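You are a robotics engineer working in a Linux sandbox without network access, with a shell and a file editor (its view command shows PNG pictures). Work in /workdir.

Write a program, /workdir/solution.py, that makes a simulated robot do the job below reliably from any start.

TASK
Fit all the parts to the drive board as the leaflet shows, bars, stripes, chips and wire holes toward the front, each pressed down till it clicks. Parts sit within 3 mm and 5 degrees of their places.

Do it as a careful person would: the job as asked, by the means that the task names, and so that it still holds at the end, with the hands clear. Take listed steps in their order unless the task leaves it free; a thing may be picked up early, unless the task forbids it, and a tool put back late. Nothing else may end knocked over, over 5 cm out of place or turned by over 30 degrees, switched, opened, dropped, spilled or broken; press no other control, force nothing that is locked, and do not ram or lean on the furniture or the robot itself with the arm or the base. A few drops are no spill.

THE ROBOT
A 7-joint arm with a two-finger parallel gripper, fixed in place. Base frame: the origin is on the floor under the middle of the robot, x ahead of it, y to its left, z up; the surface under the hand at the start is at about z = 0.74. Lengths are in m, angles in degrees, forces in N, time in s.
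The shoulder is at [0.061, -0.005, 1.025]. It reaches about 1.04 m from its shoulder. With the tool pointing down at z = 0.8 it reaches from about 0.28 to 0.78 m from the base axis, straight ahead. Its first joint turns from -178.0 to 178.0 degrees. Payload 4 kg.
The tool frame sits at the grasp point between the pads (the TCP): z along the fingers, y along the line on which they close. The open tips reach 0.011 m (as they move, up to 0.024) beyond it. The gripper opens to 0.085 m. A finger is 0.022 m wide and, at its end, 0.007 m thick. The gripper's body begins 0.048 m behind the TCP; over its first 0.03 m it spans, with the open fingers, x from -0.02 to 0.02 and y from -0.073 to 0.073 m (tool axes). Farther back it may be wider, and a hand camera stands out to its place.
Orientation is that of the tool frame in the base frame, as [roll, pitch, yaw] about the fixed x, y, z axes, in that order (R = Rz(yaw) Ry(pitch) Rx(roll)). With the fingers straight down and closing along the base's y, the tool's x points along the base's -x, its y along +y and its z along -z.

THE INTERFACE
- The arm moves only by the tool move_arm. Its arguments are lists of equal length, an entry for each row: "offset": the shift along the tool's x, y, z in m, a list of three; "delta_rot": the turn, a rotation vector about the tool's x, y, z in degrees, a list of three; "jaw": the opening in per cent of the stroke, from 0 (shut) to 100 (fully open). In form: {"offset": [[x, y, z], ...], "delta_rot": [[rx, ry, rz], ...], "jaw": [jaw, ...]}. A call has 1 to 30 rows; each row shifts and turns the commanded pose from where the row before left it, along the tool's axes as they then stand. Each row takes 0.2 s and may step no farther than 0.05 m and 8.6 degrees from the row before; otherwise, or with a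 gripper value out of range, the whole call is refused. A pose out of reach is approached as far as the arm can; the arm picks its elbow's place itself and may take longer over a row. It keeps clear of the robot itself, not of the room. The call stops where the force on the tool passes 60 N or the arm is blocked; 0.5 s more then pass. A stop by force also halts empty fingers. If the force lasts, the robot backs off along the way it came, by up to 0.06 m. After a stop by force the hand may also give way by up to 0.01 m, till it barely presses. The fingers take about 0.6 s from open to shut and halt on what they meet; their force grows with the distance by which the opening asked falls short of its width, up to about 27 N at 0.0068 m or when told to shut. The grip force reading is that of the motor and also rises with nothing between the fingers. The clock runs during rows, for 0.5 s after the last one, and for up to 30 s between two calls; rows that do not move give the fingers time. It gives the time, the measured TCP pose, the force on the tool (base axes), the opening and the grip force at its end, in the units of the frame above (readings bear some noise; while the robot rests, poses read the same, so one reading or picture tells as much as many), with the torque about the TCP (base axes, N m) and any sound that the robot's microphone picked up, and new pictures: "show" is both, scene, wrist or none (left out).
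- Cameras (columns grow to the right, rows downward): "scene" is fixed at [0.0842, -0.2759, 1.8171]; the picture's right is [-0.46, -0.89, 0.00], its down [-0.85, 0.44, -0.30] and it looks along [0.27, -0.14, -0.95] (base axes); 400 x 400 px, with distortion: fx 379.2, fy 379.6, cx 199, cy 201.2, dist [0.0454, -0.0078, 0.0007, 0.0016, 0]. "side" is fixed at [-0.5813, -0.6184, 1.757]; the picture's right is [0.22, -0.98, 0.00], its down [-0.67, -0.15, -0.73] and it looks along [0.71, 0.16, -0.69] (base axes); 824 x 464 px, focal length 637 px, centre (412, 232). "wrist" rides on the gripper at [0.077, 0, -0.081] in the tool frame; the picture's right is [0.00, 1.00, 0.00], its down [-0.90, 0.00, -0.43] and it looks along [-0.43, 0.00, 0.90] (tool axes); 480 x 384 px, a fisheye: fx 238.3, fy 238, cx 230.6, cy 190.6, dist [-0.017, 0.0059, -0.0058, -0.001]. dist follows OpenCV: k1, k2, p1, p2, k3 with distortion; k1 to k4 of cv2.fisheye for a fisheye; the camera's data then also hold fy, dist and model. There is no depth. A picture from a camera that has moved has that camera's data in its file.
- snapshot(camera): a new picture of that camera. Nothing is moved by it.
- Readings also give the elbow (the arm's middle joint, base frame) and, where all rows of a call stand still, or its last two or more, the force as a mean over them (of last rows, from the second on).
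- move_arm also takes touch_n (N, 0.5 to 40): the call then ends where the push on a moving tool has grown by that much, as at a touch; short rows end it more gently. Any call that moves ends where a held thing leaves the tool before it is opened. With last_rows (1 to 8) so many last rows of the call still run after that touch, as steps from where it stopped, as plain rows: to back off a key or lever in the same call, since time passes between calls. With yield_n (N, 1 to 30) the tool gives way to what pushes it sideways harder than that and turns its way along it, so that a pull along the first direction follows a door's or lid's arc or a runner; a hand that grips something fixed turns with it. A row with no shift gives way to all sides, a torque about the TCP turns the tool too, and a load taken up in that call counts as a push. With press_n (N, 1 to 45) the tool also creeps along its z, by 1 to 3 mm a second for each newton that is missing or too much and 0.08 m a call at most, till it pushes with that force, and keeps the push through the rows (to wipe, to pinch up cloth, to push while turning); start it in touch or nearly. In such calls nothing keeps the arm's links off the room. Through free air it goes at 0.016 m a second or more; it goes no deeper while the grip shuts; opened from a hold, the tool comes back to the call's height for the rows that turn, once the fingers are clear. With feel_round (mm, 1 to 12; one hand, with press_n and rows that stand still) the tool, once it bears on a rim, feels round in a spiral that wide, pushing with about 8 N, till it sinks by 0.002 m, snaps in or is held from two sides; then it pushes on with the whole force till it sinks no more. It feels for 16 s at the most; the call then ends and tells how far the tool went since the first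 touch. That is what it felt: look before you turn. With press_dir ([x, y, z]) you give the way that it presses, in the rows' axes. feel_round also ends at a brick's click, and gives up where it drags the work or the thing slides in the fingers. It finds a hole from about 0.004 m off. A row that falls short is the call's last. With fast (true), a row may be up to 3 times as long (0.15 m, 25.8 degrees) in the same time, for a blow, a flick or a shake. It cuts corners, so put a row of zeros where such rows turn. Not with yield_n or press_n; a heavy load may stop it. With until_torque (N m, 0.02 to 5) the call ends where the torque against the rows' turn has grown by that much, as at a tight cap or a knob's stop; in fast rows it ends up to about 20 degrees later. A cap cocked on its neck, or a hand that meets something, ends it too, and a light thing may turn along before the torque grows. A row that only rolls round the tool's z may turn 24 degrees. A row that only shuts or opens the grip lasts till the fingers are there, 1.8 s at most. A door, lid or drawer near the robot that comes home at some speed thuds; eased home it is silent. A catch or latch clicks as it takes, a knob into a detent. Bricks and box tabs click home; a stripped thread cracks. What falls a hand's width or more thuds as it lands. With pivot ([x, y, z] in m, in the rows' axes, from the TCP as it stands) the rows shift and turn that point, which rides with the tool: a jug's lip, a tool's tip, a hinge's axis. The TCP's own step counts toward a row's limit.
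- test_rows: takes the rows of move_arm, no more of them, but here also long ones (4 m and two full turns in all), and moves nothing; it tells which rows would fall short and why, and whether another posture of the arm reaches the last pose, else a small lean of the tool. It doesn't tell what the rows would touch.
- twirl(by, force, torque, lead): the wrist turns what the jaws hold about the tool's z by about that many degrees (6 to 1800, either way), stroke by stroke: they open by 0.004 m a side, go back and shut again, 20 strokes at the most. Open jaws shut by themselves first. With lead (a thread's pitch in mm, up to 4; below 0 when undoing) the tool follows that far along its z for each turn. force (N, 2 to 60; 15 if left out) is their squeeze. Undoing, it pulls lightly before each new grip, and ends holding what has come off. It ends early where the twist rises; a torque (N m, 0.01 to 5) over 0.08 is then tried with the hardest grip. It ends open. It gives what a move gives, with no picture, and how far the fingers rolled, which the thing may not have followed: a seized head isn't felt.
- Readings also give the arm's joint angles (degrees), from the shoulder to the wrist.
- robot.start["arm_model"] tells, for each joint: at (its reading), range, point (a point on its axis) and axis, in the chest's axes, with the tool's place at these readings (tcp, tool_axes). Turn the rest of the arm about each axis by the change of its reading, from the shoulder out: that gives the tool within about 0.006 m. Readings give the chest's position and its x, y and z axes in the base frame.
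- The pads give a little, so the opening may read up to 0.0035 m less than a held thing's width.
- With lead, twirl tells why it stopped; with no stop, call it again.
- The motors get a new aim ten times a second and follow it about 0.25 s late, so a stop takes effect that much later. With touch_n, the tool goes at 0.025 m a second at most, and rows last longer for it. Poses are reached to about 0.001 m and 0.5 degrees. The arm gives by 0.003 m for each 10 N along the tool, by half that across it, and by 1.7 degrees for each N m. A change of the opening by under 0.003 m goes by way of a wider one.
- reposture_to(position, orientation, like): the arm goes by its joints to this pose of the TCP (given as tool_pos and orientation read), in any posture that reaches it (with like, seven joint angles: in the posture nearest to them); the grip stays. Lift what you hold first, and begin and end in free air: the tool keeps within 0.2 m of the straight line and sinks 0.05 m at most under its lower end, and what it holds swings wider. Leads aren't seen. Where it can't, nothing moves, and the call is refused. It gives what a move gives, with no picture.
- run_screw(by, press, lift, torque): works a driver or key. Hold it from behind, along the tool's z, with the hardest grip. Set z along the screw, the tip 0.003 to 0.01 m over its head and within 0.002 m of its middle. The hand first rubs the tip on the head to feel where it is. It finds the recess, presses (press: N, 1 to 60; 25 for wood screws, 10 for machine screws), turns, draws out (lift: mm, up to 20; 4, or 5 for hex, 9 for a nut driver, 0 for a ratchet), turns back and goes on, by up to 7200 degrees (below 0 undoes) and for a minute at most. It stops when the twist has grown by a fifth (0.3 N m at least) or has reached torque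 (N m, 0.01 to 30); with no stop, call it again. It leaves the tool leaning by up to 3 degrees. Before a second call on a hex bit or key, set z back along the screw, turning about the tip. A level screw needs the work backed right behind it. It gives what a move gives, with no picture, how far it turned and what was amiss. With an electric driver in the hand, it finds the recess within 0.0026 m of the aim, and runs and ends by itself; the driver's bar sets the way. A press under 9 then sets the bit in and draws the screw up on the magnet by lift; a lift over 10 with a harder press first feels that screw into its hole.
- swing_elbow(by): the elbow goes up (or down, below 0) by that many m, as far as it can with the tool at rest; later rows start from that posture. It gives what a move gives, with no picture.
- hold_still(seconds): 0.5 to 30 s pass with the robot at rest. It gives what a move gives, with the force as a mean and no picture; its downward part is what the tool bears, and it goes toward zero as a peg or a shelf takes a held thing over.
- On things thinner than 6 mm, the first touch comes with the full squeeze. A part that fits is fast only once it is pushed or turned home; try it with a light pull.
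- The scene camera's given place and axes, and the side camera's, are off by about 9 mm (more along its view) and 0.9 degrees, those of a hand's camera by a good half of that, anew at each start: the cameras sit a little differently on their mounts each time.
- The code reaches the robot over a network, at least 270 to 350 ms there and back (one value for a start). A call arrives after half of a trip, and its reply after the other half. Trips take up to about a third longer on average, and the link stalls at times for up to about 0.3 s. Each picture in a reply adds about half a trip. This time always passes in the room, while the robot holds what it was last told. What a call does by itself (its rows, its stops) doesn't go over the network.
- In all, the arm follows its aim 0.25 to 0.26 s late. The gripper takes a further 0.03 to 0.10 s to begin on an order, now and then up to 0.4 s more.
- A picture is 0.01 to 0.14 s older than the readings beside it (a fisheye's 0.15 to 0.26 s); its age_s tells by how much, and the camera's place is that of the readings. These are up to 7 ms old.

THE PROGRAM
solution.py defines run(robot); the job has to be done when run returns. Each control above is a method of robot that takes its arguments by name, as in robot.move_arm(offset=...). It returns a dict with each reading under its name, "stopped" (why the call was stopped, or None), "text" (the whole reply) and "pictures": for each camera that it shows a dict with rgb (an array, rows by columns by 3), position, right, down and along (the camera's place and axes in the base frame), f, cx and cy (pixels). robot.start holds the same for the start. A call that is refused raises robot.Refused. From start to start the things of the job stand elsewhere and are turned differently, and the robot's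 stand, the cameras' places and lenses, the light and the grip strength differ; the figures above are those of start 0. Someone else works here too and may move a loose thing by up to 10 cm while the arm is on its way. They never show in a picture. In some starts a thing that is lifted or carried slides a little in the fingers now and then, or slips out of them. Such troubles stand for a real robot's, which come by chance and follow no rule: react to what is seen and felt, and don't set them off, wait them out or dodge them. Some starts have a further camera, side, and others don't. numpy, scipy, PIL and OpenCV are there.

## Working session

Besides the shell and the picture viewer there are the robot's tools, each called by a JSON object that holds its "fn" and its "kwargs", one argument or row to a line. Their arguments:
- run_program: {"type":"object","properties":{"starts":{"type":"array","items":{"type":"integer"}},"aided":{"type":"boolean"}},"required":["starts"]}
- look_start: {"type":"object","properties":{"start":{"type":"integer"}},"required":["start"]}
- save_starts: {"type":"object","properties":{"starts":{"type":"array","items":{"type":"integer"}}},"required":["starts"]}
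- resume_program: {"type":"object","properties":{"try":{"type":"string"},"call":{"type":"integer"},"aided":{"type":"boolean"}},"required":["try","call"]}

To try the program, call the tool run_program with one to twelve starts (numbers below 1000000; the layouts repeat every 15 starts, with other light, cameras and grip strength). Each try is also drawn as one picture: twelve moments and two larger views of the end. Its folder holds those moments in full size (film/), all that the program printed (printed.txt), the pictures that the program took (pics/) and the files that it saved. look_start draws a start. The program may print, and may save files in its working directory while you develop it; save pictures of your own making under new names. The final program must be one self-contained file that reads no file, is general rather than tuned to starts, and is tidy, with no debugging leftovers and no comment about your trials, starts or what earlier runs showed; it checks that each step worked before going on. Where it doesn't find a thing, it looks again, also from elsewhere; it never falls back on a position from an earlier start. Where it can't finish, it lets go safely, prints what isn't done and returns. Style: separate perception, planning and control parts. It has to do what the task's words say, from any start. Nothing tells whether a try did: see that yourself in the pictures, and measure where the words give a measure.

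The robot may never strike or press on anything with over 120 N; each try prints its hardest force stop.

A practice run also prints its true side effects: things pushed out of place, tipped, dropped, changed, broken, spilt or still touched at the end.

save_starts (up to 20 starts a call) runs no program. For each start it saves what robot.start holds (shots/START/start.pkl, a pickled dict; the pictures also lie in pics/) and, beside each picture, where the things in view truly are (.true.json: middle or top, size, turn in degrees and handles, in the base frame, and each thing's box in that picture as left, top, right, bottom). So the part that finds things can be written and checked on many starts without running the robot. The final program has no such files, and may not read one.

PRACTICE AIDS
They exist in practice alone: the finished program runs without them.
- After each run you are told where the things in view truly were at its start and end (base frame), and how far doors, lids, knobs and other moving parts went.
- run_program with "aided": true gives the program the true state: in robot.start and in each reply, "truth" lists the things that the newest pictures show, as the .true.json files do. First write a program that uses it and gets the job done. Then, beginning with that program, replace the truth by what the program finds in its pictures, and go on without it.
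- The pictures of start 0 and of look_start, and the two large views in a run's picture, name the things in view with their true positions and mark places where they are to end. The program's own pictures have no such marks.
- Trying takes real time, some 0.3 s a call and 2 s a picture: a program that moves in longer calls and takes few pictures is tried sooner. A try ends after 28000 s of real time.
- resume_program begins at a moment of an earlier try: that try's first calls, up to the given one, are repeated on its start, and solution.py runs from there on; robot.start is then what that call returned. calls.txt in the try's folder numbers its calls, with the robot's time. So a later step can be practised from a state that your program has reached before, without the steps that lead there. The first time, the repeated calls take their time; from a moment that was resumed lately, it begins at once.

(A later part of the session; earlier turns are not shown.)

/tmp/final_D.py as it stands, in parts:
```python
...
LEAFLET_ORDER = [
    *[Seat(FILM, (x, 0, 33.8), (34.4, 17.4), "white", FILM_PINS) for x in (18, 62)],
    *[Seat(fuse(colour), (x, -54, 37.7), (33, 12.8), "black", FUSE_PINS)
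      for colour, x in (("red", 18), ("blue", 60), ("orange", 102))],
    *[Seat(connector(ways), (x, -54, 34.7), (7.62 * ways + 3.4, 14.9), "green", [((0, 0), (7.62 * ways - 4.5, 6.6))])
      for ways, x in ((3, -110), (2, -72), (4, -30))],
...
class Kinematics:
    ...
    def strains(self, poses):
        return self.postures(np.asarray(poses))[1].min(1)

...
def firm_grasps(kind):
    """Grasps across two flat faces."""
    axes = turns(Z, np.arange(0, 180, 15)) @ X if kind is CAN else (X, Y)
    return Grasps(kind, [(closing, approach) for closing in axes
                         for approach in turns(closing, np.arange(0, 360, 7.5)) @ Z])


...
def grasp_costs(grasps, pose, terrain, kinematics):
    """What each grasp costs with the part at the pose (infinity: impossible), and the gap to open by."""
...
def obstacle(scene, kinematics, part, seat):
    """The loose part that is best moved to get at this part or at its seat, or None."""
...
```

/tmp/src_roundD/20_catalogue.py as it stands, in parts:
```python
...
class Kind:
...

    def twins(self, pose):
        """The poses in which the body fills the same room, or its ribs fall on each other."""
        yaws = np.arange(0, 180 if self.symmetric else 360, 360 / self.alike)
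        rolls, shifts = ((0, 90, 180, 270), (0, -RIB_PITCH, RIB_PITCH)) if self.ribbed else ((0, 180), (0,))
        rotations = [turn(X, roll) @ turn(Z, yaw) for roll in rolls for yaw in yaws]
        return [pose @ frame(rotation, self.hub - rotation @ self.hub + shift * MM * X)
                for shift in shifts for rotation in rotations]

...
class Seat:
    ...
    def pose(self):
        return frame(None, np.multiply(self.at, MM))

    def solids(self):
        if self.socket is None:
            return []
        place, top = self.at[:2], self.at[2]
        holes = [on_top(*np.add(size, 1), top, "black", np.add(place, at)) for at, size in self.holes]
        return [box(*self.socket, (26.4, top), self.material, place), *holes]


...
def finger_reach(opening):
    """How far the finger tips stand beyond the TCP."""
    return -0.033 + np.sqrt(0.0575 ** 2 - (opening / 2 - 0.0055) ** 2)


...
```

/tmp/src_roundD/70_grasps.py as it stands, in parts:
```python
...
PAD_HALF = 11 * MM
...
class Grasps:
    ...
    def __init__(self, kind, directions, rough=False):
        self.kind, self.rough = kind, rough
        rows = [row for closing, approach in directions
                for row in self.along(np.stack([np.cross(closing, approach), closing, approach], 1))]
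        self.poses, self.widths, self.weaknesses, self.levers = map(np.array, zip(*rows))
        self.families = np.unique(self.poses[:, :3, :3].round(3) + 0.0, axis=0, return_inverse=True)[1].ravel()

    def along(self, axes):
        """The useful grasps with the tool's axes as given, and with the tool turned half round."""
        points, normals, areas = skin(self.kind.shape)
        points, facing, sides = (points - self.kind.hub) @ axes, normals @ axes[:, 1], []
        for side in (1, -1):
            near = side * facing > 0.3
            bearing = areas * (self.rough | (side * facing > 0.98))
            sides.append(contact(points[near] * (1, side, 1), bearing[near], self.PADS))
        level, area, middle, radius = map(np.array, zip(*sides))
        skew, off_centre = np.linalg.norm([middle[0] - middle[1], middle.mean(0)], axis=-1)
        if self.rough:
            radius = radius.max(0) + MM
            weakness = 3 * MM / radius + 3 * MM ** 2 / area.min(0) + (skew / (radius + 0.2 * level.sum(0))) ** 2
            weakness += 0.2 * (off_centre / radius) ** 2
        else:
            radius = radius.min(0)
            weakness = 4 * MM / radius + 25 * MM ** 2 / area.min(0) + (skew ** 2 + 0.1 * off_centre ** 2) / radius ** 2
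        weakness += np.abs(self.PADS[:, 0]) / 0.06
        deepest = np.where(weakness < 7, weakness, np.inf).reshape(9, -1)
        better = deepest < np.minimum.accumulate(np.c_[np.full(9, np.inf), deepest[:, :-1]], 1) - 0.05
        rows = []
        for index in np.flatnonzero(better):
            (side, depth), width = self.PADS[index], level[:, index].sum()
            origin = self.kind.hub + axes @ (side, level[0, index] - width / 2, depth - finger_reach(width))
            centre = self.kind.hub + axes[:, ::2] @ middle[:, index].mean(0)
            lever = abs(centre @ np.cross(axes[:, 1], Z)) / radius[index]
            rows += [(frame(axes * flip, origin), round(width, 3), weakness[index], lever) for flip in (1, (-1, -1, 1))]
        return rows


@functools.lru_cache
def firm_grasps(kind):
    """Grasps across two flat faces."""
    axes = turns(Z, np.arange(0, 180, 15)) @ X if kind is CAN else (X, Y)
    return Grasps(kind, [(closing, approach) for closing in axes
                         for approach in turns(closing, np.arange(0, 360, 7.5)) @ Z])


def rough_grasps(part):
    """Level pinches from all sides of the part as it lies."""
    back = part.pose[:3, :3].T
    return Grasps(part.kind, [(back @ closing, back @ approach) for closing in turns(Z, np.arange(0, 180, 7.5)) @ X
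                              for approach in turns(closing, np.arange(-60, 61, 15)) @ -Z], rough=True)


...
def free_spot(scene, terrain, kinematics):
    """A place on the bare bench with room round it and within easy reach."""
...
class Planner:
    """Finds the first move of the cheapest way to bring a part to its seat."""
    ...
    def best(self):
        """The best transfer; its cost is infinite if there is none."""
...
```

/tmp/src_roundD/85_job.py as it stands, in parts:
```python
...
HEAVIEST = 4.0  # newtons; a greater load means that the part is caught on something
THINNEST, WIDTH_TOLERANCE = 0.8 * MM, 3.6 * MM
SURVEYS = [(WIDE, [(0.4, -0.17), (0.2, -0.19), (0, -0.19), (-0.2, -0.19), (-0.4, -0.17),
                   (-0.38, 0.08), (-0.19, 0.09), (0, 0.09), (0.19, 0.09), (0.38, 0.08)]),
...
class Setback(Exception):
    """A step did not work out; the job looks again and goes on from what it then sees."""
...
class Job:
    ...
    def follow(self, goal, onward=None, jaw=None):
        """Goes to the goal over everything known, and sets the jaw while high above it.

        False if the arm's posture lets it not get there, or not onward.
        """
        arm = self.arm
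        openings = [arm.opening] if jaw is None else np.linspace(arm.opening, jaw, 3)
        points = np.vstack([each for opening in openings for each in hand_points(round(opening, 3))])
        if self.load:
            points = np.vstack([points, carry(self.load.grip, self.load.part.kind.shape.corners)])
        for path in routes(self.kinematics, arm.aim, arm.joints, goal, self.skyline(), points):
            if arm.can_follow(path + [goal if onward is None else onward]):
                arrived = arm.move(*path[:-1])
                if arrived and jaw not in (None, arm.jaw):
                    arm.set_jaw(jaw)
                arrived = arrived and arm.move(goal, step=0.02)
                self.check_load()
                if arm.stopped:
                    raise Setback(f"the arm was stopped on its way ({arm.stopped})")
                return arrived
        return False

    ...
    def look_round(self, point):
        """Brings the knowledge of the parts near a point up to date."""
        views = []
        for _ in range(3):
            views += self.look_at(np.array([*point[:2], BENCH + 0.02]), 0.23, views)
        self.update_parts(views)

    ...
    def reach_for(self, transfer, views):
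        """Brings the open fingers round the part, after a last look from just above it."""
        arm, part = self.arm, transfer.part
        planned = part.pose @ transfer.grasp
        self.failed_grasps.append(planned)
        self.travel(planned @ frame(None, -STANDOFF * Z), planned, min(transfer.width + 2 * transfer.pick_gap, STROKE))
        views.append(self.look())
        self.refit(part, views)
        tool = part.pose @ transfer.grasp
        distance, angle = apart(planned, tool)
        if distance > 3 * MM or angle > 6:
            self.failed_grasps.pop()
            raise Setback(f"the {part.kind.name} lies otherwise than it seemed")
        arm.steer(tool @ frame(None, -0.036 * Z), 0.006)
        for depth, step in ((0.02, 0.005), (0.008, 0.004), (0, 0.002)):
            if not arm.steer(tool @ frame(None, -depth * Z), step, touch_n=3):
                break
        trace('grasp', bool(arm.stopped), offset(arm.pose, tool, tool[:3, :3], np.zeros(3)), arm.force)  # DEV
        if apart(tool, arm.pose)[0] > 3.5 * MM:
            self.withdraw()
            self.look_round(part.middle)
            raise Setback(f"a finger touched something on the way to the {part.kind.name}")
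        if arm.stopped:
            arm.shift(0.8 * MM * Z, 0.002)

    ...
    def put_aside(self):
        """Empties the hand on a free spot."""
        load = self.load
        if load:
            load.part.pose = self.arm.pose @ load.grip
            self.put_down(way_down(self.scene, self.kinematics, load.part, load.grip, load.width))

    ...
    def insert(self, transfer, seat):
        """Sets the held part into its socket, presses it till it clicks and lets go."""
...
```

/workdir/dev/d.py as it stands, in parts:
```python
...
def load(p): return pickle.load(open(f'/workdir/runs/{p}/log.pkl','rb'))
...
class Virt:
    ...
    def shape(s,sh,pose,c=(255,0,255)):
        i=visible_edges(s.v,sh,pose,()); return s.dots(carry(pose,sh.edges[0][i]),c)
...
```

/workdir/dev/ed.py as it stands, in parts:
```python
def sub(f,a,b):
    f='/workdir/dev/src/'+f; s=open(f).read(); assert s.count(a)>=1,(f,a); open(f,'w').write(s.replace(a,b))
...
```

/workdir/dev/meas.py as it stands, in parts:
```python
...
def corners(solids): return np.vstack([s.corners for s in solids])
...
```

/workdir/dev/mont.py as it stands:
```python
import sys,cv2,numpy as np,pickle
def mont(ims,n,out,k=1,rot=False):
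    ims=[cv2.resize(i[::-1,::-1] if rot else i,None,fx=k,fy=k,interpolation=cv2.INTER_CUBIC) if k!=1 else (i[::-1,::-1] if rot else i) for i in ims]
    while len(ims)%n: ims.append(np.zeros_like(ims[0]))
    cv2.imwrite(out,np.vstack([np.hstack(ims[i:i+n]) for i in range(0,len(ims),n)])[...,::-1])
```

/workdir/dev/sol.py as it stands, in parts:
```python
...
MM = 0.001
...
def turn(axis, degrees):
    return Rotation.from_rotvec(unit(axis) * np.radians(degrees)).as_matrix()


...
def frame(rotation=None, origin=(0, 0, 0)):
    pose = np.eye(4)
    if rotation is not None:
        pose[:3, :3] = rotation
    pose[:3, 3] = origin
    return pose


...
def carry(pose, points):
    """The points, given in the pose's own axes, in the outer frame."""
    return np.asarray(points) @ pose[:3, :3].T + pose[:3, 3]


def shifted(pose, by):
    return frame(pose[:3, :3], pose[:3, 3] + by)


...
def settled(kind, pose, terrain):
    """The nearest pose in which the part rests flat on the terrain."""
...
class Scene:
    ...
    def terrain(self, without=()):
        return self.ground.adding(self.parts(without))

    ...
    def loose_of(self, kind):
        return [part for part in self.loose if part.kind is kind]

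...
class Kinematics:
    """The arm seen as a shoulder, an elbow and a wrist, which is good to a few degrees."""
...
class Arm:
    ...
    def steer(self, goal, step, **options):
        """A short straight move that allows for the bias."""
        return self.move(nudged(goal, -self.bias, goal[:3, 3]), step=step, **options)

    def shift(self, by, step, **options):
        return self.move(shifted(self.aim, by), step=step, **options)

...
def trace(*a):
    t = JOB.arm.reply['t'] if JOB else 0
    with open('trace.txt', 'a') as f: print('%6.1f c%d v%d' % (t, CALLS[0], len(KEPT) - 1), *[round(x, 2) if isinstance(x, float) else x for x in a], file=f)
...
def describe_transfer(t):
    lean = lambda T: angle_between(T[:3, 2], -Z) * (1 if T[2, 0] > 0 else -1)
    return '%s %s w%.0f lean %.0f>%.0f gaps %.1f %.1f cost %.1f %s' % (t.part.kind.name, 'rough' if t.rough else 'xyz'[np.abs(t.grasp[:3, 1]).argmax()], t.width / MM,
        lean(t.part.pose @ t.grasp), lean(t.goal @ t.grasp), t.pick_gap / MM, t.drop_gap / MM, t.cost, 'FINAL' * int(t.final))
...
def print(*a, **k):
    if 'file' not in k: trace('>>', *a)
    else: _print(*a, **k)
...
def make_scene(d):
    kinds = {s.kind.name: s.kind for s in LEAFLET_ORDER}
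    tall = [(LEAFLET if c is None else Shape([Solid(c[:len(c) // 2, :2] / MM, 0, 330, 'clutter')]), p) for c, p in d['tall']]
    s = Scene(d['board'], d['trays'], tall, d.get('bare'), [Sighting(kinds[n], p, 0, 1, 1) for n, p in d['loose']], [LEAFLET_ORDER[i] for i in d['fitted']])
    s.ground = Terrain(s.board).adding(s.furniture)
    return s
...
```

View /workdir/v/a.png

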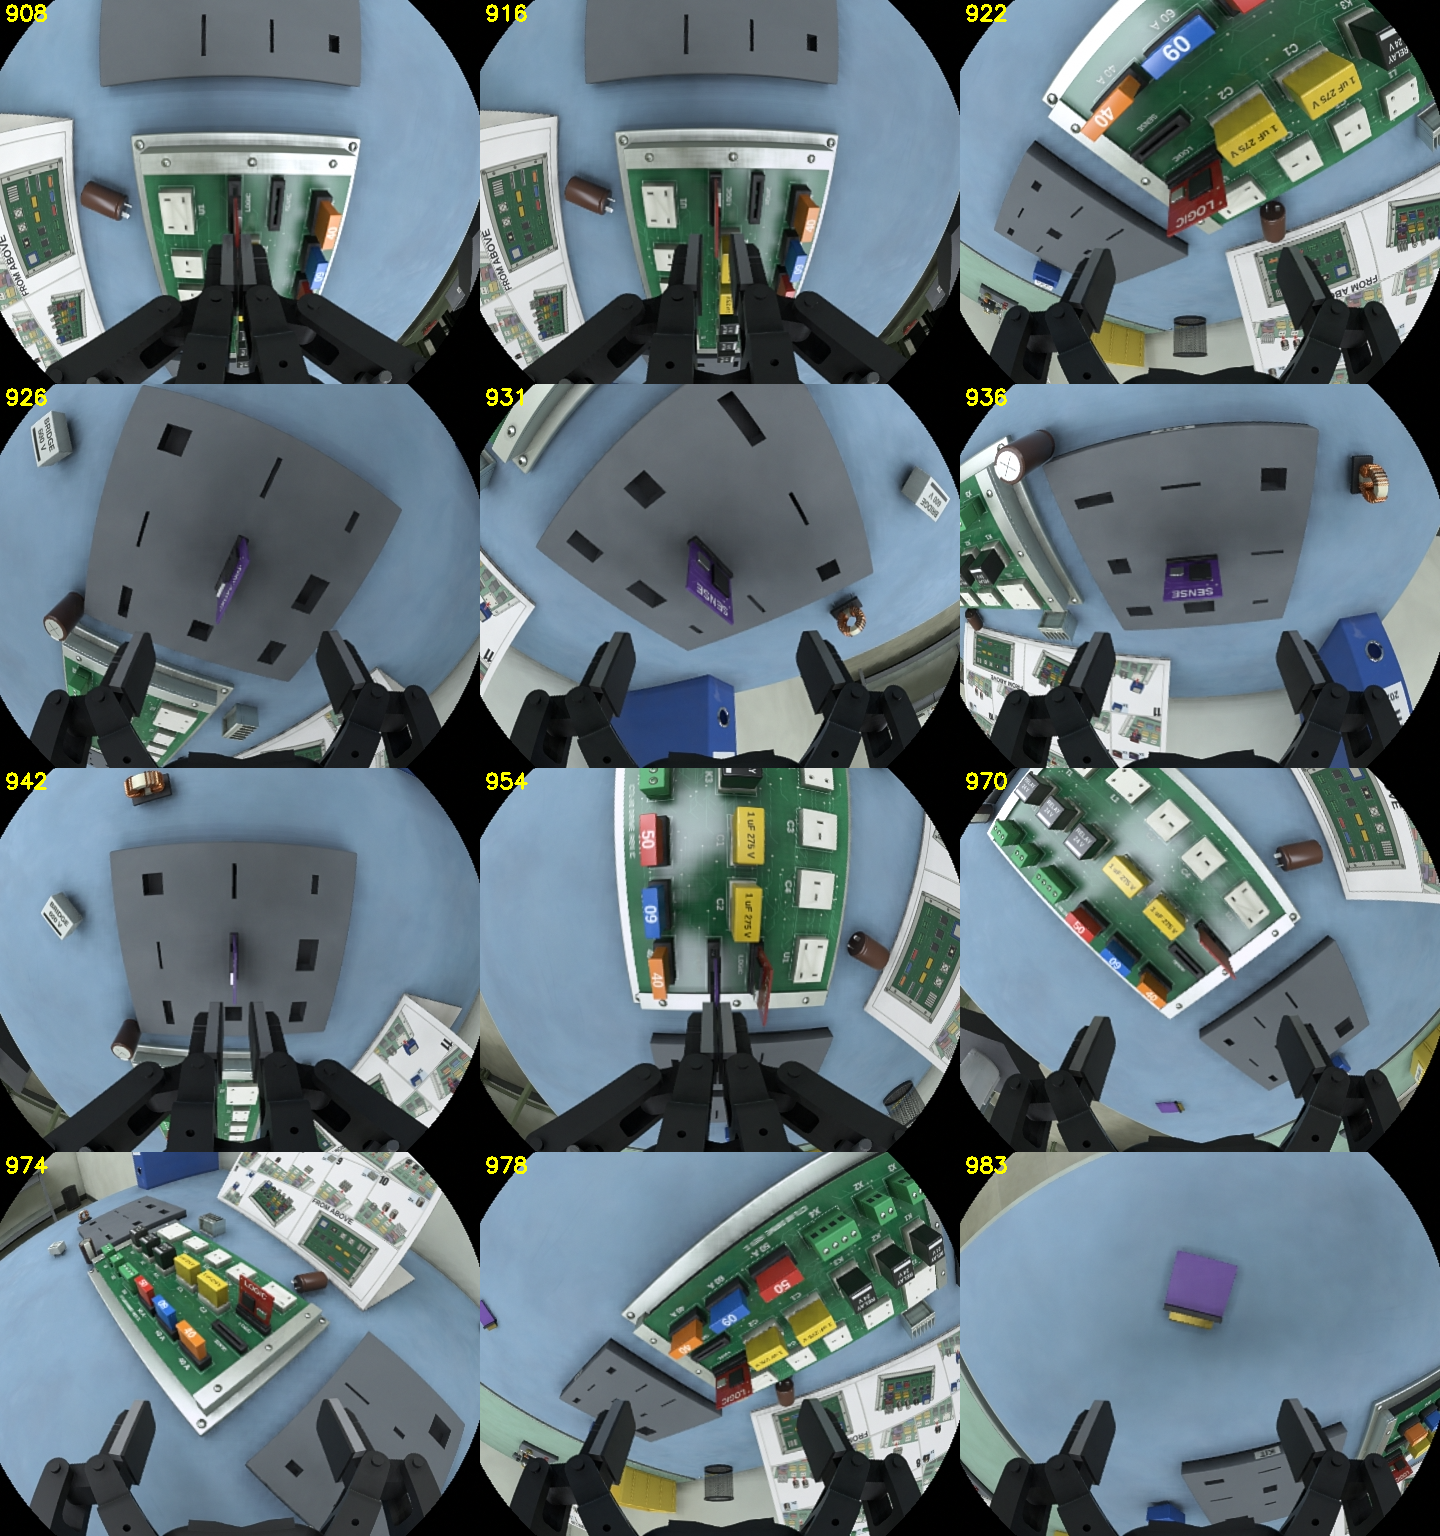

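```bash
cd /workdir; cat > solution.py <<'E'
def run(robot):
    print(robot.start["text"])
    z=[[0,0,0]]*3
    r=robot.move_arm(offset=z,delta_rot=z,jaw=[0]*3,show="both")
    print(r["text"])
    for k in range(4):
        r=robot.move_arm(offset=[[0,0,0.0015]],delta_rot=z[:1],jaw=[0],touch_n=4)
        print(r["tool_pos"],r["force"],r["stopped"])
E
python3 - <<'E'
import json
for i in (942,954):
    print(json.load(open(f'/workdir/runs/024_start1007/pics/{i}_wrist.json')))
E
```

```text
{'position': [0.7316, -0.1674, 0.9394], 'right': [0.7335, -0.6798, 0.0037], 'down': [-0.6137, -0.6599, 0.4334], 'along': [-0.2922, -0.3202, -0.9011], 'f': 238.3, 'cx': 230.6, 'cy': 190.6, 'fy': 238.0, 'dist': [-0.017, 0.0059, -0.0058, -0.001], 'model': 'fisheye', 'age_s': 0.216}
{'position': [0.4206, -0.4119, 0.9318], 'right': [0.706, -0.7083, 0.0019], 'down': [-0.6423, -0.639, 0.4231], 'along': [-0.2985, -0.2999, -0.906], 'f': 238.3, 'cx': 230.6, 'cy': 190.6, 'fy': 238.0, 'dist': [-0.017, 0.0059, -0.0058, -0.001], 'model': 'fisheye', 'age_s': 0.216}
```

{"fn": "resume_program", "kwargs": {
  "try": "024_start1007",
  "call": 894
}}

```text
start 1007: the program ran to its end; ended at 1635 s after 5 calls; force stops 0; side effects: drive card purple is still touched; picture: runs/025_start1007/film.png
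truly, at the start (base frame, m): film capacitor middle [0.357, -0.548, 0.75], turned 145.0 degrees; film capacitor middle [0.467, -0.201, 0.747], turned -101.0 degrees; red fuse middle [0.32, -0.726, 0.744], turned 117.0 degrees; blue fuse middle [0.521, -0.159, 0.744], turned 172.0 degrees; orange fuse middle [0.09, -0.545, 0.744], turned 61.0 degrees; three-way connector middle [0.338, -0.267, 0.752], turned 125.0 degrees; two-way connector middle [0.279, -0.411, 0.752], turned -140.0 degrees; four-way connector middle [0.377, -0.24, 0.752], turned -69.0 degrees; cube relay middle [0.423, -0.26, 0.756], turned 142.0 degrees; cube relay middle [0.318, -0.781, 0.756], turned 45.0 degrees; cube relay middle [0.783, -0.322, 0.751], turned 49.0 degrees; red card middle [0.319, -0.588, 0.774], turned -135.0 degrees; purple card middle [0.681, -0.224, 0.774], turned -133.0 degrees; ring inductor middle [0.728, -0.079, 0.759], turned 146.0 degrees; power module middle [0.592, -0.086, 0.753], turned -96.0 degrees; round capacitor middle [0.537, -0.216, 0.764], turned -43.0 degrees
truly, at the end (base frame, m): film capacitor middle [0.446, -0.414, 0.783], turned -135.0 degrees; film capacitor middle [0.414, -0.445, 0.783], turned -135.0 degrees; red fuse middle [0.407, -0.377, 0.784], turned -135.0 degrees; blue fuse middle [0.378, -0.406, 0.784], turned 45.0 degrees; orange fuse middle [0.348, -0.435, 0.784], turned -135.0 degrees; three-way connector middle [0.497, -0.286, 0.78], turned -135.0 degrees; two-way connector middle [0.471, -0.313, 0.78], turned -134.0 degrees; four-way connector middle [0.441, -0.343, 0.78], turned -135.0 degrees; cube relay middle [0.532, -0.322, 0.783], turned -135.0 degrees; cube relay middle [0.503, -0.351, 0.783], turned -135.0 degrees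; cube relay middle [0.475, -0.379, 0.783], turned -135.0 degrees; red card middle [0.39, -0.486, 0.791], turned -135.0 degrees; purple card middle [0.368, -0.465, 0.796], turned -135.0 degrees; ring inductor middle [0.728, -0.079, 0.759], turned 146.0 degrees; power module middle [0.592, -0.086, 0.753], turned -96.0 degrees; round capacitor middle [0.537, -0.216, 0.764], turned -43.0 degrees
t: 1629.5
tool_pos: [0.369, -0.4654, 0.8394]
orientation: [-180.0, -0.5, 45.0]
force: [0.6, 0.2, 0.4]
wrist_torque: [0.01, 0.0, -0.01]
grip_width: 0.0017
gripper_force: 24.0
joint angles: [-74.3, 49.8, -33.6, 77.8, 28.5, 60.8, 81.3]
elbow: [0.1387, -0.3097, 1.2972]
joints allow a turn about the tool's z of: [310.0, -110.0]
chest position: [0.0001, -0.0001, 1.0247]
chest axes: [[1.0, 0.0, 0.0], [0.0, 1.0, 0.0], [0.0, 0.0, 1.0]]
stopped in row 2: the force on the tool changed by as much as was asked; the commanded pose now lies on the row's line, as far along as the tool got
t: 1630.9
tool_pos: [0.3683, -0.4643, 0.8394]
orientation: [179.9, -0.1, 45.0]
force: [0.7, 0.0, 0.2]
mean force: [0.51, 0.57, -0.24]
wrist_torque: [0.11, -0.06, -0.02]
grip_width: 0.0017
gripper_force: 24.6
joint angles: [-74.2, 49.6, -33.5, 78.3, 28.7, 60.5, 80.9]
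elbow: [0.1386, -0.3072, 1.2992]
joints allow a turn about the tool's z of: [310.0, -110.0]
chest position: [0.0001, -0.0001, 1.0247]
chest axes: [[1.0, 0.0, 0.0], [0.0, 1.0, 0.0], [0.0, 0.0, 1.0]]
[0.3685, -0.4643, 0.8394] [0.7, 1.4, 2.4] None
[0.369, -0.4649, 0.8392] [0.8, 0.6, 5.3] None
[0.369, -0.4647, 0.839] [0.3, 1.5, 6.8] None
[0.3692, -0.4647, 0.8388] [1.1, 1.4, 7.7] None
```

```bash
cd /workdir; cp /tmp/final_D.py solution.py
cat dev/d.py | head -40; cat dev/p1.py | head -50; cat dev/build.sh; grep -n "DEV" dev/src/85_job.py | cut -c1-170
```

```text
import sys,pickle,time; sys.path.insert(0,'/workdir/dev')
import os; os.system('sh /workdir/dev/build.sh')
from sol import *
from mont import mont
np.set_printoptions(suppress=True,linewidth=170,precision=3)
def rpy(o): return Rotation.from_euler('xyz',o,degrees=True).as_matrix()
H12=frame(Rotation.from_rotvec([0.42,0.44,0.25],degrees=True).as_matrix(),np.array([-0.52,1.89,0.62])*MM)
B12=frame(turn(Z,-90),(0.557,0.0897,0.74))
def load(p): return pickle.load(open(f'/workdir/runs/{p}/log.pkl','rb'))
def mkview(l,H=H12):
    v=View(l['pictures']['wrist'],frame(rpy(l['orientation']),l['tool_pos']),l['grip_width']); v.pose=v.given@H; return v
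def save(n,im): cv2.imwrite(f'/workdir/v/{n}.png',np.clip(im,0,255).astype(np.uint8)[...,::-1])
def rect(v,P,xr,yr,z,res):
    xs=np.arange(xr[0],xr[1],res); ys=np.arange(yr[1],yr[0],-res); A,Bb=np.meshgrid(xs,ys)
    p=carry(P,np.stack([A,Bb,A*0+z],-1)*MM); uv=v.project(p); return v.sample(uv),v.contains(uv)
class Virt:
    def __init__(s,v,P,half=0.032,n=384):
        z=unit(P-v.eye); x=np.cross(z,Z)
        if np.linalg.norm(x)<0.2: x=-v.pose[:3,0]+z*(z@v.pose[:3,0])
        x=unit(x); y=np.cross(z,x); g=np.linspace(-half,half,n); A,Bb=np.meshgrid(g,g)
        s.im=np.ascontiguousarray(np.clip(v.sample(v.project(P+A[...,None]*x+Bb[...,None]*y)),0,255).astype(np.uint8))
        s.v,s.P,s.x,s.y,s.z,s.half,s.n=v,P,x,y,z,half,n
    def px(s,Q):
        d=Q-s.v.eye; Q=s.v.eye+d*(np.linalg.norm(s.P-s.v.eye)/(d@s.z))[:,None]-s.P
        return (np.stack([Q@s.x,Q@s.y],1)/s.half+1)/2*(s.n-1)
    def dots(s,Q,c=(255,0,255),r=1):
        for p in s.px(Q):
            if np.abs(p).max()<1e4: cv2.circle(s.im,(int(p[0]*16),int(p[1]*16)),int(r*16),c,-1,cv2.LINE_AA,4)
        return s
    def shape(s,sh,pose,c=(255,0,255)):
        i=visible_edges(s.v,sh,pose,()); return s.dots(carry(pose,sh.edges[0][i]),c)
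    def text(s,t): cv2.putText(s.im,t,(3,14),0,0.45,(255,255,0),1,cv2.LINE_AA); return s
import glob,json
def survey_log(i): return load(os.path.basename(glob.glob(f'/workdir/runs/009_start{i}')[0] if i<8 else f'010_start{i}'))
def truth(i): return json.load(open(f'/workdir/shots/{i}/pics/000_scene.true.json'))['things']
CAL=pickle.load(open('/workdir/v/cal.pkl','rb'))
def survey(i):
    B,M=CAL[i]; return B,[mkview(l,M) for l in survey_log(i) if l['tag']!='scene']
def mosaic(V,B,xr,yr,z,res):
    xs=np.arange(xr[0],xr[1],res); ys=np.arange(yr[1],yr[0],-res); A,Bb=np.meshgrid(xs,ys)
from d import *
from multiprocessing import Pool
def lean(T): return angle_between(T[:3,2],-Z)*(1 if T[2,0]>0 else -1)
def one(i):
    sc,K,V=scene_of(i); out=[]; t00=time.time(); moves=0
    for seat in LEAFLET_ORDER:
        cands=[p for p in sc.loose if p.kind is seat.kind]
        if not cands: sc.fitted.append(seat); continue
        t=min((Planner(sc,K,p,seat).best() for p in cands),key=lambda t:t.cost); p=t.part
        at=np.round(carry(inverse(sc.board),p.middle)*1000).astype(int); tilt=angle_between(p.pose[:3,2],Z)
        s='%s t%.0f %s'%(seat.kind.name[:9],tilt,at[:2])
        n=0; c0=t.cost
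        while np.isfinite(t.cost) and n<4:
            s+=' [%s %.0f>%.0f c%.1f]'%('R%.0f'%(t.width*1000) if t.rough else 'xyz'[np.abs(t.grasp[:3,1]).argmax()],lean(p.pose@t.grasp),lean(t.goal@t.grasp),t.cost); n+=1
            if t.final: break
            p.pose=t.goal; t=Planner(sc,K,p,seat).best()
        if not np.isfinite(t.cost): s+=' NONE'
        if n>2 or c0>9.5 or len(sys.argv)>1: out.append(s)
        sc.loose.remove(p); sc.fitted.append(seat); moves+=n
    print(i,'%.0fs'%(time.time()-t00),moves,'\n   '.join(out),flush=True)
if __name__=='__main__':
    t0=time.time()
    print([(k.name[:6],len(firm_grasps(k).poses)) for k in KINDS.values()],time.time()-t0)
    if len(sys.argv)>1: one(int(sys.argv[1]))
    else: Pool(2).map(one,range(15),1)
#!/bin/sh
cd /workdir; cat dev/src/*.py dev/devlib.py > dev/sol.py.$$; mv dev/sol.py.$$ dev/sol.py
77:                trace('rise', by / MM, arm.joints)  # DEV
86:        trace('unwind', arm.joints, getattr(arm, 'tested', '')[:160])  # DEV
108:            trace('lost', self.arm.stopped, self.arm.pose[:3, 3], self.arm.opening / MM)  # DEV
116:        keep(view)  # DEV
127:            trace('no view')  # DEV
148:        trace('board', board[:3, 3] / MM, heading(board[:3, 0]), mount[:3, 3] / MM, rotvec(mount[:3, :3]), share)  # DEV
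159:            trace('spot', board[:2, 3] / MM, heading(board[:3, 0]), float(likeness))  # DEV
189:        trace('parts', len(scene.loose), 'of', 19 - len(scene.fitted), 'sought', [k.name for k in missing][:4])  # DEV
218:        trace('see', part.kind.name, len(views), describe(sighting, part, self.scene))  # DEV
254:        trace('grasp', bool(arm.stopped), offset(arm.pose, tool, tool[:3, :3], np.zeros(3)), arm.force)  # DEV
266:        trace('closed', round(arm.opening / MM, 1), transfer.width / MM, arm.force, arm.reply['gripper_force'])  # DEV
282:        trace('lifted', round(arm.opening / MM, 1), arm.force, extra(arm.reply)[1:])  # DEV
350:        trace('put', bool(arm.stopped), (arm.pose[:3, 3] - tool[:3, 3]) / MM, arm.force)  # DEV
378:        trace('board seen', offset(board, self.scene.board, np.eye(3), seat.pose[:3, 3]))  # DEV
404:            trace('down', bool(arm.stopped), offset(arm.pose, tool, np.eye(3), np.zeros(3)), arm.force, arm.clicked)  # DEV
407:                trace('pressed', (arm.stopped or '')[15:50], (arm.pose[:3, 3] - tool[:3, 3]) / MM, arm.force, arm.clicked, extra(arm.reply)[1:])  # DEV
416:                trace('left', arm.force, arm.clicked)  # DEV
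435:        trace('home', (arm.pose[:3, 3] - tool[:3, 3]) / MM, arm.force, arm.clicked)  # DEV
448:            trace('confirm', describe(seen, part, scene))  # DEV
466:                trace('popped', seat.kind.name)  # DEV
500:        trace('plan', describe_transfer(transfer))  # DEV
```

```bash
cd /workdir; OMP_NUM_THREADS=1 python3 - <<'E' 2>&1 | tail -30
import sys; sys.dont_write_bytecode=True
import solution as s, numpy as np
np.set_printoptions(precision=3,suppress=True)
k=s.LEAFLET_ORDER[12].kind
for up,t in k.rests: print(up,t,(k.shape.corners@up).min()*1000)
g=s.firm_grasps(k); print(len(g.poses), np.unique(g.widths,return_counts=True))
E
grep -n "===== 1[123]" runs/023_start212/trace.txt runs/023_start217/trace.txt; awk '/===== 11/,/===== 13/' runs/023_start212/trace.txt | cut -c1-220
```

```text
[ 1. -0. -0.] 6.119141663537052 -19.999999999979998
[ 0.004  0.994 -0.114] 46.05411352277617 -5.429087758381058
[ 0.     0.993 -0.118] 46.21416974580932 -5.5268249369783895
[0. 0. 1.] 1.5938346761953308 -6.999999999992999
[ 0.  0. -1.] 2.509917442679714 -39.999999999959996
[ 0.    -0.997 -0.074] 83.25516079511715 -3.748657360168248
[-1. -0. -0.] 6.119141663537052 -19.999999999979998
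9184 (array([0.002, 0.003, 0.004, 0.007, 0.04 ]), array([1894,  628,   50, 1336, 5276]))
runs/023_start212/trace.txt:237:1229.6 c654 v98 ===== 11 red card cpu 150 rss 259
runs/023_start212/trace.txt:254:1295.1 c692 v104 ===== 12 purple card cpu 154 rss 259
runs/023_start212/trace.txt:272:1386.6 c736 v111 ===== 13 ring inductor cpu 165 rss 259
runs/023_start217/trace.txt:243:1278.6 c673 v102 ===== 11 red card cpu 133 rss 259
runs/023_start217/trace.txt:260:1361.2 c715 v108 ===== 12 purple card cpu 138 rss 259
runs/023_start217/trace.txt:277:1444.7 c755 v114 ===== 13 ring inductor cpu 141 rss 259
1229.6 c654 v98 ===== 11 red card cpu 150 rss 259
1235.8 c658 v99 see red card 1 at [230.  33.  35.] tilt 0 flat col 0.60 edge 0.78 top 5741 front 1552 moved [ 0.4  0.5 -0.2][-0.  0. -0.]
1245.5 c662 v100 see red card 2 at [230.  33.  34.] tilt 0 flat col 0.54 edge 0.61 top 14322 front 2292 moved [ 0.2  0.2 -0. ][ 0.  -0.   0.2]
1245.5 c662 v100 plan red card y w2 lean -0>0 gaps 6.0 6.0 cost 1.0 FINAL
1253.8 c667 v101 see red card 3 at [230.  33.  34.] tilt 0 flat col 0.51 edge 0.63 top 16267 front 2538 moved [-0.  0.  0.][-0.   0.   0.1]
1260.7 c671 v101 grasp False [-0.1 -0.6 -0.5][ 0.1 -0.1 -0.3] [ 0.  -1.  -0.4]
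1262.4 c672 v101 closed 1.4 2.0 [-0.9  1.6  0.9] 34.0
1265.5 c674 v101 lifted 1.4 [ 0.1  0.1 -0.2] []
1271.9 c679 v102 held 0.63 [ 0.2 -0.4 -0. ][ 0.   0.2 -0. ]
1271.9 c679 v102 board seen [ 0.9  1.5 -0.5][-0.   0.  -0.1]
1276.9 c682 v102 down True [-0.7 -0.6  5.9][ 0.  -0.1  0. ] [-0.6  0.4  0.2] False
1280.5 c683 v102 sound heard: snap
1280.5 c683 v102 pressed 3: it sank and bears again, or is h [-0.5 -1.1  0.3] [-1.3  1.4  8.8] True ['the tool went since the first touch: [0.0, -0.0002, -0.0051]', 'heard: snap']
1280.5 c683 v102 press [ 390.9 -486.7  825. ] [-1.3  1.4  8.8] True
1285.5 c686 v102 left [-0.1  0.6 -0.1] True
1286.5 c687 v103 confirm at [111.  12.  55.] tilt 18 col 0.13 edge 0.73 top 2076 front 330 moved [-2.2 -2.6  4.6][-13.5  11.7   0.4]
1295.1 c692 v104 confirm at [108.  12.  51.] tilt 1 col 0.25 edge 0.69 top 7322 front 1480 moved [0.1 0.3 0.5][-0.7 -0.3 -0.8]
1295.1 c692 v104 ===== 12 purple card cpu 154 rss 259
1303.8 c696 v105 see purple card 1 at [-283.   32.   35.] tilt 0 flat col 0.56 edge 0.47 top 6205 front 125 moved [-0.1  0.7  0.1][ -0.   -0.  179.3]
1317.0 c701 v106 see purple card 2 at [-283.   32.   35.] tilt 0 flat col 0.57 edge 0.56 top 10170 front 353 moved [0.1 0.  0.3][-0.   0.   0.1]
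1325.3 c705 v107 see purple card 3 at [-283.   32.   35.] tilt 0 flat col 0.68 edge 0.59 top 20110 front 3303 moved [ 0.  -0.  -0.3][ 0. -0. -0.]
1325.3 c705 v107 plan purple card y w2 lean -0>-0 gaps 6.0 6.0 cost 1.0 FINAL
1335.5 c710 v108 see purple card 4 at [-283.   32.   35.] tilt 0 flat col 0.64 edge 0.58 top 21536 front 3278 moved [-0.  -0.2  0.1][ 0.  -0.  -0.2]
1345.6 c714 v108 grasp False [-0.2  0.2 -0.1][-0.   0.2  0. ] [0.2 0.5 0.4]
1347.2 c715 v108 closed 1.5 2.0 [-0.  -0.2  0.2] 34.3
1350.1 c717 v108 lifted 1.5 [0.1 0.  0.3] []
1358.6 c722 v109 held 0.60 [-0.2  0.8 -0. ][-0.1  0.   0. ]
1358.6 c722 v109 board seen [ 0.4  0.3 -0. ][ 0.   0.1 -0.1]
1363.4 c725 v109 down True [-0.2  0.   6. ][-0. -0. -0.] [-0.1  0.9 -0.9] False
1366.6 c726 v109 sound heard: snap
1366.6 c726 v109 pressed 3: it sank and bears again, or is h [-0.3 -0.2  0.8] [-1.3  1.5  8.9] True ['the tool went since the first touch: [-0.0003, -0.0001, -0.005]', 'heard: snap']
1366.6 c726 v109 press [ 368.8 -464.6  825. ] [-1.3  1.5  8.9] True
1371.5 c729 v109 left [0.6 0.  0.7] True
1372.6 c730 v110 confirm at [104. -19.  57.] tilt 0 flat col 0.13 edge 0.62 top 2626 front 38 moved [2.7 2.4 7. ][-0.  -0.   1.4]
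1386.6 c736 v111 confirm at [108. -19.  50.] tilt 0 flat col 0.46 edge 0.63 top 7390 front 1415 moved [ 0.7 -0.  -0.3][-0.   0.   1.3]
1386.6 c736 v111 ===== 13 ring inductor cpu 165 rss 259
```

```bash
cd /workdir; grep -n "def line_up" -A62 dev/src/85_job.py | cut -c1-150; grep -n "class Grasps" -A52 dev/src/70_grasps.py | cut -c1-140 | head -5
```

```text
368:    def line_up(self, transfer, seat, twist):
369-        """Brings the pins just over their holes; returns the tool's pose at the seat, and the gap to open by."""
370-        arm, load, kind = self.arm, self.load, seat.kind
371-        planned = transfer.goal @ inverse(load.grip)
372-        self.travel(shifted(planned, (kind.pin_length + 0.016) * Z), planned)
373-        view = self.look_at_load()
374-        if abs(arm.opening - load.width) > WIDTH_TOLERANCE:
375-            raise Setback(f"the {kind.name} has turned in the fingers")
376-        things = [*self.scene.parts(), (kind.shape, view.tool @ load.grip)]
377-        board = board_as_seen(view, self.scene.board, things)
378-        trace('board seen', offset(board, self.scene.board, np.eye(3), seat.pose[:3, 3]))  # DEV
379-        tool = board @ inverse(self.scene.board) @ transfer.goal @ frame(turn(Z, twist)) @ inverse(load.grip)
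380-        gap = transfer.drop_gap
381-        distance, angle = apart(transfer.goal @ transfer.grasp, tool)
382-        if distance > 4 * MM or angle > 6 + abs(twist):
383-            (cost,), (gap,) = room_costs(self.scene.terrain(), tool[None], load.width)
384-            if np.isinf(cost + self.kinematics.strains([tool])[0]):
385-                raise Setback(f"the {kind.name} has slid too far in the fingers")
386-        for height in (0.009, 0.003):
387-            if not arm.steer(shifted(tool, (kind.pin_length + height) * Z), 0.004, touch_n=4):
388-                break
389-        if arm.pose[2, 3] > tool[2, 3] + kind.pin_length + 0.006:
390-            arm.shift(0.015 * Z, 0.006)
391-            self.put_aside()
392-            self.look_round(tool[:3, 3])
393-            raise Setback(f"something is in the way of the {kind.name}")
394-        return tool, gap
395-
396-    def insert(self, transfer, seat):
397-        """Sets the held part into its socket, presses it till it clicks and lets go."""
398-        arm, kind = self.arm, seat.kind
399-        for spiral, twist in ((3, 0), (5, 7), (6, -7)):
400-            tool, gap = self.line_up(transfer, seat, twist if kind is CAN else 0)
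401-            arm.clicked = False
402-            arm.steer(tool, 0.0015, touch_n=4)
403-            touch = arm.pose[2, 3]
404-            trace('down', bool(arm.stopped), offset(arm.pose, tool, np.eye(3), np.zeros(3)), arm.force, arm.clicked)  # DEV
405-            if not arm.clicked:
406-                arm.press(18, feel_round=spiral)
407-                trace('pressed', (arm.stopped or '')[15:50], (arm.pose[:3, 3] - tool[:3, 3]) / MM, arm.force, arm.clicked, extra(arm.reply)[1:])  
408-            self.check_load()
409-            sunk = arm.pose[2, 3] < max(tool[2, 3] + 0.5 * kind.pin_length, touch - 0.6 * kind.pin_length)
410-            aside = np.hypot(*(arm.pose - tool)[:2, 3])
411-            if sunk and aside < (spiral + 2) * MM:
412-                arm.press_till_click(22)
413-            if arm.clicked or (sunk and aside < 3 * MM):
414-                self.release(gap)
415-                arm.shift(0.03 * Z, 0.006)
416-                trace('left', arm.force, arm.clicked)  # DEV
417-                if not arm.clicked:
418-                    arm.pops.clear()
419-                    raise Setback(f"the {kind.name} has not clicked")
420-                return
421-            arm.relax()
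422-            arm.shift((touch + 0.006 - arm.pose[2, 3]) * Z, 0.006)
423-        raise Setback(f"the {kind.name} does not go into its socket")
424-
425-    def press_home(self, seat):
426-        """Presses with the shut fingers on a part that stands in its socket; False if it doesn't click."""
427-        arm = self.arm
428-        top = carry(self.scene.board @ seat.pose, (0, 0, seat.kind.height))
429-        tool = pressing_pose(self.scene, self.kinematics, top)
430-        self.travel(shifted(tool, (seat.kind.pin_length + 0.012) * Z), tool, jaw=0)
41:class Grasps:
42-    """Ways of holding a kind of part: tool poses in its frame, with widths and weaknesses.
43-
44-    Each comes with its lever: how strongly a push along the pins would twist the part in
45-    the fingers. Rough grasps may pinch edges and pins; they only serve to shift a part.
```

```bash
cd /workdir; python3 - <<'E'
import sys
sys.path.insert(0,'dev')
from ed import sub
sub('85_job.py','''        if arm.pose[2, 3] > tool[2, 3] + kind.pin_length + 0.006:
            arm.shift(0.015 * Z, 0.006)
            self.put_aside()
            self.look_round(tool[:3, 3])
            raise Setback(f"something is in the way of the {kind.name}")
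        return tool, gap
''','''        early = arm.pose[2, 3] - tool[2, 3] - kind.pin_length
        if early > FARTHEST_SLIDE:
            self.turn_back(seat)
        if arm.stopped and early > 0:
            trace('early', early / MM)  # DEV
            tool = shifted(tool, early * Z)
            arm.steer(shifted(tool, (kind.pin_length + 0.003) * Z), 0.004)
        return tool, gap

    def turn_back(self, seat):
        """Gives up on setting the held part into its socket, and looks for what may be in its way."""
        self.arm.shift(0.015 * Z, 0.006)
        self.put_aside()
        self.look_round(carry(self.scene.board, seat.pose[:3, 3]))
        raise Setback(f"the {seat.kind.name} does not go into its socket")
''')
sub('85_job.py','''        """Brings the pins just over their holes; returns the tool's pose at the seat, and the gap to open by."""
''','''        """Brings the pins just over their holes; returns the tool's pose at the seat, and the gap to open by.

        A touch that comes a little early means that the part hangs lower in the fingers than it seems.
        """
''')
sub('85_job.py','''            arm.shift((touch + 0.006 - arm.pose[2, 3]) * Z, 0.006)
        raise Setback(f"the {kind.name} does not go into its socket")
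''','''            arm.shift((touch + 0.006 - arm.pose[2, 3]) * Z, 0.006)
        self.turn_back(seat)
''')
sub('85_job.py','''THINNEST, WIDTH_TOLERANCE = 0.8 * MM, 3.6 * MM
''','''THINNEST, WIDTH_TOLERANCE, FARTHEST_SLIDE = 0.8 * MM, 3.6 * MM, 13 * MM
''')
sub('85_job.py','''        if arm.stopped:
            arm.shift(0.8 * MM * Z, 0.002)
''','''        if part.kind.lies_flat(part.pose[2, :3]) and not arm.stopped:
            arm.shift(-0.004 * Z, 0.001, touch_n=2)
            trace('felt', bool(arm.stopped), (arm.pose - tool)[:3, 3] / MM, arm.force)  # DEV
        if arm.stopped:
            arm.shift(0.8 * MM * Z, 0.002)
''')
sub('85_job.py','''        """Brings the open fingers round the part, after a last look from just above it."""
''','''        """Brings the open fingers round the part, after a last look from just above it.

        Beside a card that lies flat they feel for the ground.
        """
''')
sub('20_catalogue.py','''    def twins(self, pose):
''','''    def lies_flat(self, up):
        """Whether it is a thin card that, with this direction up, is on its face or its back."""
        return np.ptp(self.solids[0].corners[:, 1]) < 2 * MM and abs(up[1]) > 0.97

    def twins(self, pose):
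''')
sub('70_grasps.py','''        self.poses, self.widths, self.weaknesses, self.levers = map(np.array, zip(*rows))
''','''        rows += [row for up, _ in kind.rests if kind.lies_flat(up) and not rough for row in self.by_edges(up)]
        self.poses, self.widths, self.weaknesses, self.levers = map(np.array, zip(*rows))
''')
sub('70_grasps.py','''        return rows


@functools.lru_cache
def firm_grasps''','''        return rows

    def by_edges(self, up):
        """For a card that lies flat: leaning grasps of its side edges, with the pads' corners near the ground."""
        corners = self.kind.shape.corners
        width, lengthwise = np.ptp(corners[:, 0]), np.sign(up[1]) * np.cross(X, up)
        for lean, level, height in itertools.product(np.radians([37.5, 45, 52.5]), range(18, 36, 4), (1.2, 2.4)):
            approach, across = -np.cos(lean) * up - np.sin(lean) * lengthwise, np.sin(lean) * up - np.cos(lean) * lengthwise
            corner = level * MM * lengthwise + ((corners @ up).min() + height * MM) * up
            origin = corner + PAD_HALF * across - finger_reach(width) * approach
            for closing in (X, -X):
                axes = np.stack([np.cross(closing, approach), closing, approach], 1)
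                yield frame(axes, origin), round(width, 3), 5 + level / 10 + height / 2, 1.0


@functools.lru_cache
def firm_grasps''')
E
cat > dev/c1.py <<'E'
from d import *
import sol
run=sys.argv[1]
S=pickle.load(open(f'/workdir/runs/{run}/state12.pkl','rb'))
K=Kinematics(S['start'])
for n in (11,12):
    S=pickle.load(open(f'/workdir/runs/{run}/state{n}.pkl','rb'))
    sc=make_scene(S); seat=LEAFLET_ORDER[n]; part=sc.loose_of(seat.kind)[0]
    ter=sc.terrain(without=[part]); spot=free_spot(sc,ter,K)
    for roll in (90,-90):
        for yaw in range(0,360,90):
            part.pose=settled(seat.kind,frame(turn(Z,yaw)@turn(X,roll),spot),ter)
            t0=time.time(); s='chip '+('up' if part.pose[2,1]<0 else 'down')
            for k in range(3):
                t=Planner(sc,K,part,seat).best()
                s+=' | '+describe_transfer(t)+' at %s'%(carry(t.grasp,(0,0,finger_reach(t.width)))/MM).round()
                if t.final or np.isinf(t.cost): break
                part.pose=t.goal
            print(yaw,s,'%.1fs'%(time.time()-t0))
E
cd dev; OMP_NUM_THREADS=1 python3 c1.py 023_start212 2>&1 | tail -20 | cut -c1-260
```

```text
0 chip down | red card x w40 lean -83>-180 gaps 0.0 0.0 cost inf FINAL at [ 0.  8. 10.] 1.3s
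90 chip down | red card x w40 lean -83>-180 gaps 0.0 0.0 cost inf FINAL at [ 0.  8. 10.] 0.7s
180 chip down | red card x w40 lean -83>-180 gaps 0.0 0.0 cost inf FINAL at [ 0.  8. 10.] 0.7s
270 chip down | red card x w40 lean -83>-180 gaps 0.0 0.0 cost inf FINAL at [ 0.  8. 10.] 0.6s
0 chip up | red card x w40 lean 86>-180 gaps 0.0 0.0 cost inf FINAL at [ 0.  8. 10.] 0.7s
90 chip up | red card x w40 lean 86>-180 gaps 0.0 0.0 cost inf FINAL at [ 0.  8. 10.] 0.7s
180 chip up | red card x w40 lean 86>-180 gaps 0.0 0.0 cost inf FINAL at [ 0.  8. 10.] 0.7s
270 chip up | red card x w40 lean 86>-180 gaps 0.0 0.0 cost inf FINAL at [ 0.  8. 10.] 0.7s
0 chip down | purple card x w40 lean -83>-180 gaps 0.0 0.0 cost inf FINAL at [ 0.  8. 10.] 1.0s
90 chip down | purple card x w40 lean -83>-180 gaps 0.0 0.0 cost inf FINAL at [ 0.  8. 10.] 0.6s
180 chip down | purple card x w40 lean -83>-180 gaps 0.0 0.0 cost inf FINAL at [ 0.  8. 10.] 0.7s
270 chip down | purple card x w40 lean -83>-180 gaps 0.0 0.0 cost inf FINAL at [ 0.  8. 10.] 0.7s
0 chip up | purple card x w40 lean 4>4 gaps 6.0 6.0 cost 17.1  at [0. 1. 6.] | purple card x w40 lean 53>-42 gaps 6.0 6.0 cost 11.1 FINAL at [ 0. -8. 23.] 1.4s
90 chip up | purple card x w40 lean 53>-42 gaps 6.0 6.0 cost 11.1 FINAL at [ 0. -8. 23.] 0.7s
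180 chip up | purple card x w40 lean -38>57 gaps 6.0 4.0 cost 13.0 FINAL at [ 0. -6. 25.] 0.7s
270 chip up | purple card x w40 lean 53>-42 gaps 6.0 6.0 cost 11.1 FINAL at [ 0. -8. 23.] 0.7s
```

```bash
cd /workdir; cat > dev/c2.py <<'E'
from d import *
run=sys.argv[1]
S=pickle.load(open(f'/workdir/runs/{run}/state12.pkl','rb'))
K=Kinematics(S['start'])
for n in (11,12):
    S=pickle.load(open(f'/workdir/runs/{run}/state{n}.pkl','rb'))
    sc=make_scene(S); seat=LEAFLET_ORDER[n]; part=sc.loose_of(seat.kind)[0]
    ter=sc.terrain(without=[part]); spot=free_spot(sc,ter,K)
    P=Planner(sc,K,part,seat); g=P.grasps
    c=P.seat_costs[0][-180:].reshape(3,3,5,2,2)
    for r in (0,2):
        print(n,'rest',r,'seat costs (lean x level, flips)'); print(np.concatenate([c[r,:,:,0,0],c[r,:,:,0,1]],1).round(1))
    T=P.seats[0]@g.poses[-180:]
    print('strain',K.strains(T).reshape(3,3,5,2,2)[:,:,0,0,:].round(1).reshape(3,-1))
    for roll in (90,-90):
        pose=settled(seat.kind,frame(turn(Z,90)@turn(X,roll),spot),ter)
        c=grasp_costs(g,pose,ter,K)[0][-180:].reshape(3,3,5,2,2)
        print('pick',roll,pose[2,:3],np.isfinite(c).sum((1,2,3,4)))
E
cd dev; OMP_NUM_THREADS=1 python3 c2.py 023_start212 2>&1 | tail -50 | cut -c1-260
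```

```text
11 rest 0 seat costs (lean x level, flips)
[[inf inf inf inf inf inf inf inf inf inf]
 [inf inf inf inf inf inf inf inf inf inf]
 [inf inf inf inf inf inf inf inf inf inf]]
11 rest 2 seat costs (lean x level, flips)
[[inf inf inf inf inf inf inf inf inf inf]
 [inf inf inf inf inf inf inf inf inf inf]
 [inf inf inf inf inf inf inf inf inf inf]]
strain [[inf inf inf inf inf inf]
 [inf inf inf inf inf inf]
 [0.6 1.  0.4 0.8 0.3 0.5]]
pick 90 [ 0.004  0.994 -0.114] [40 40  0]
pick -90 [-0.    -0.997 -0.074] [ 0  0 50]
12 rest 0 seat costs (lean x level, flips)
[[inf inf inf inf inf inf inf inf inf inf]
 [inf inf inf inf inf inf inf inf inf inf]
 [inf inf inf inf inf inf inf inf inf inf]]
12 rest 2 seat costs (lean x level, flips)
[[inf inf inf inf 3.4 inf inf inf inf 3.7]
 [inf inf inf 2.6 2.2 inf inf inf 2.8 2.4]
 [inf inf 2.1 1.7 1.7 inf inf 2.2 1.8 1.8]]
strain [[inf inf inf inf inf inf]
 [inf inf inf inf inf inf]
 [1.3 1.7 0.8 1.2 0.5 0.8]]
pick 90 [ 0.004  0.994 -0.114] [40 40  0]
pick -90 [-0.    -0.997 -0.074] [ 0  0 50]
```

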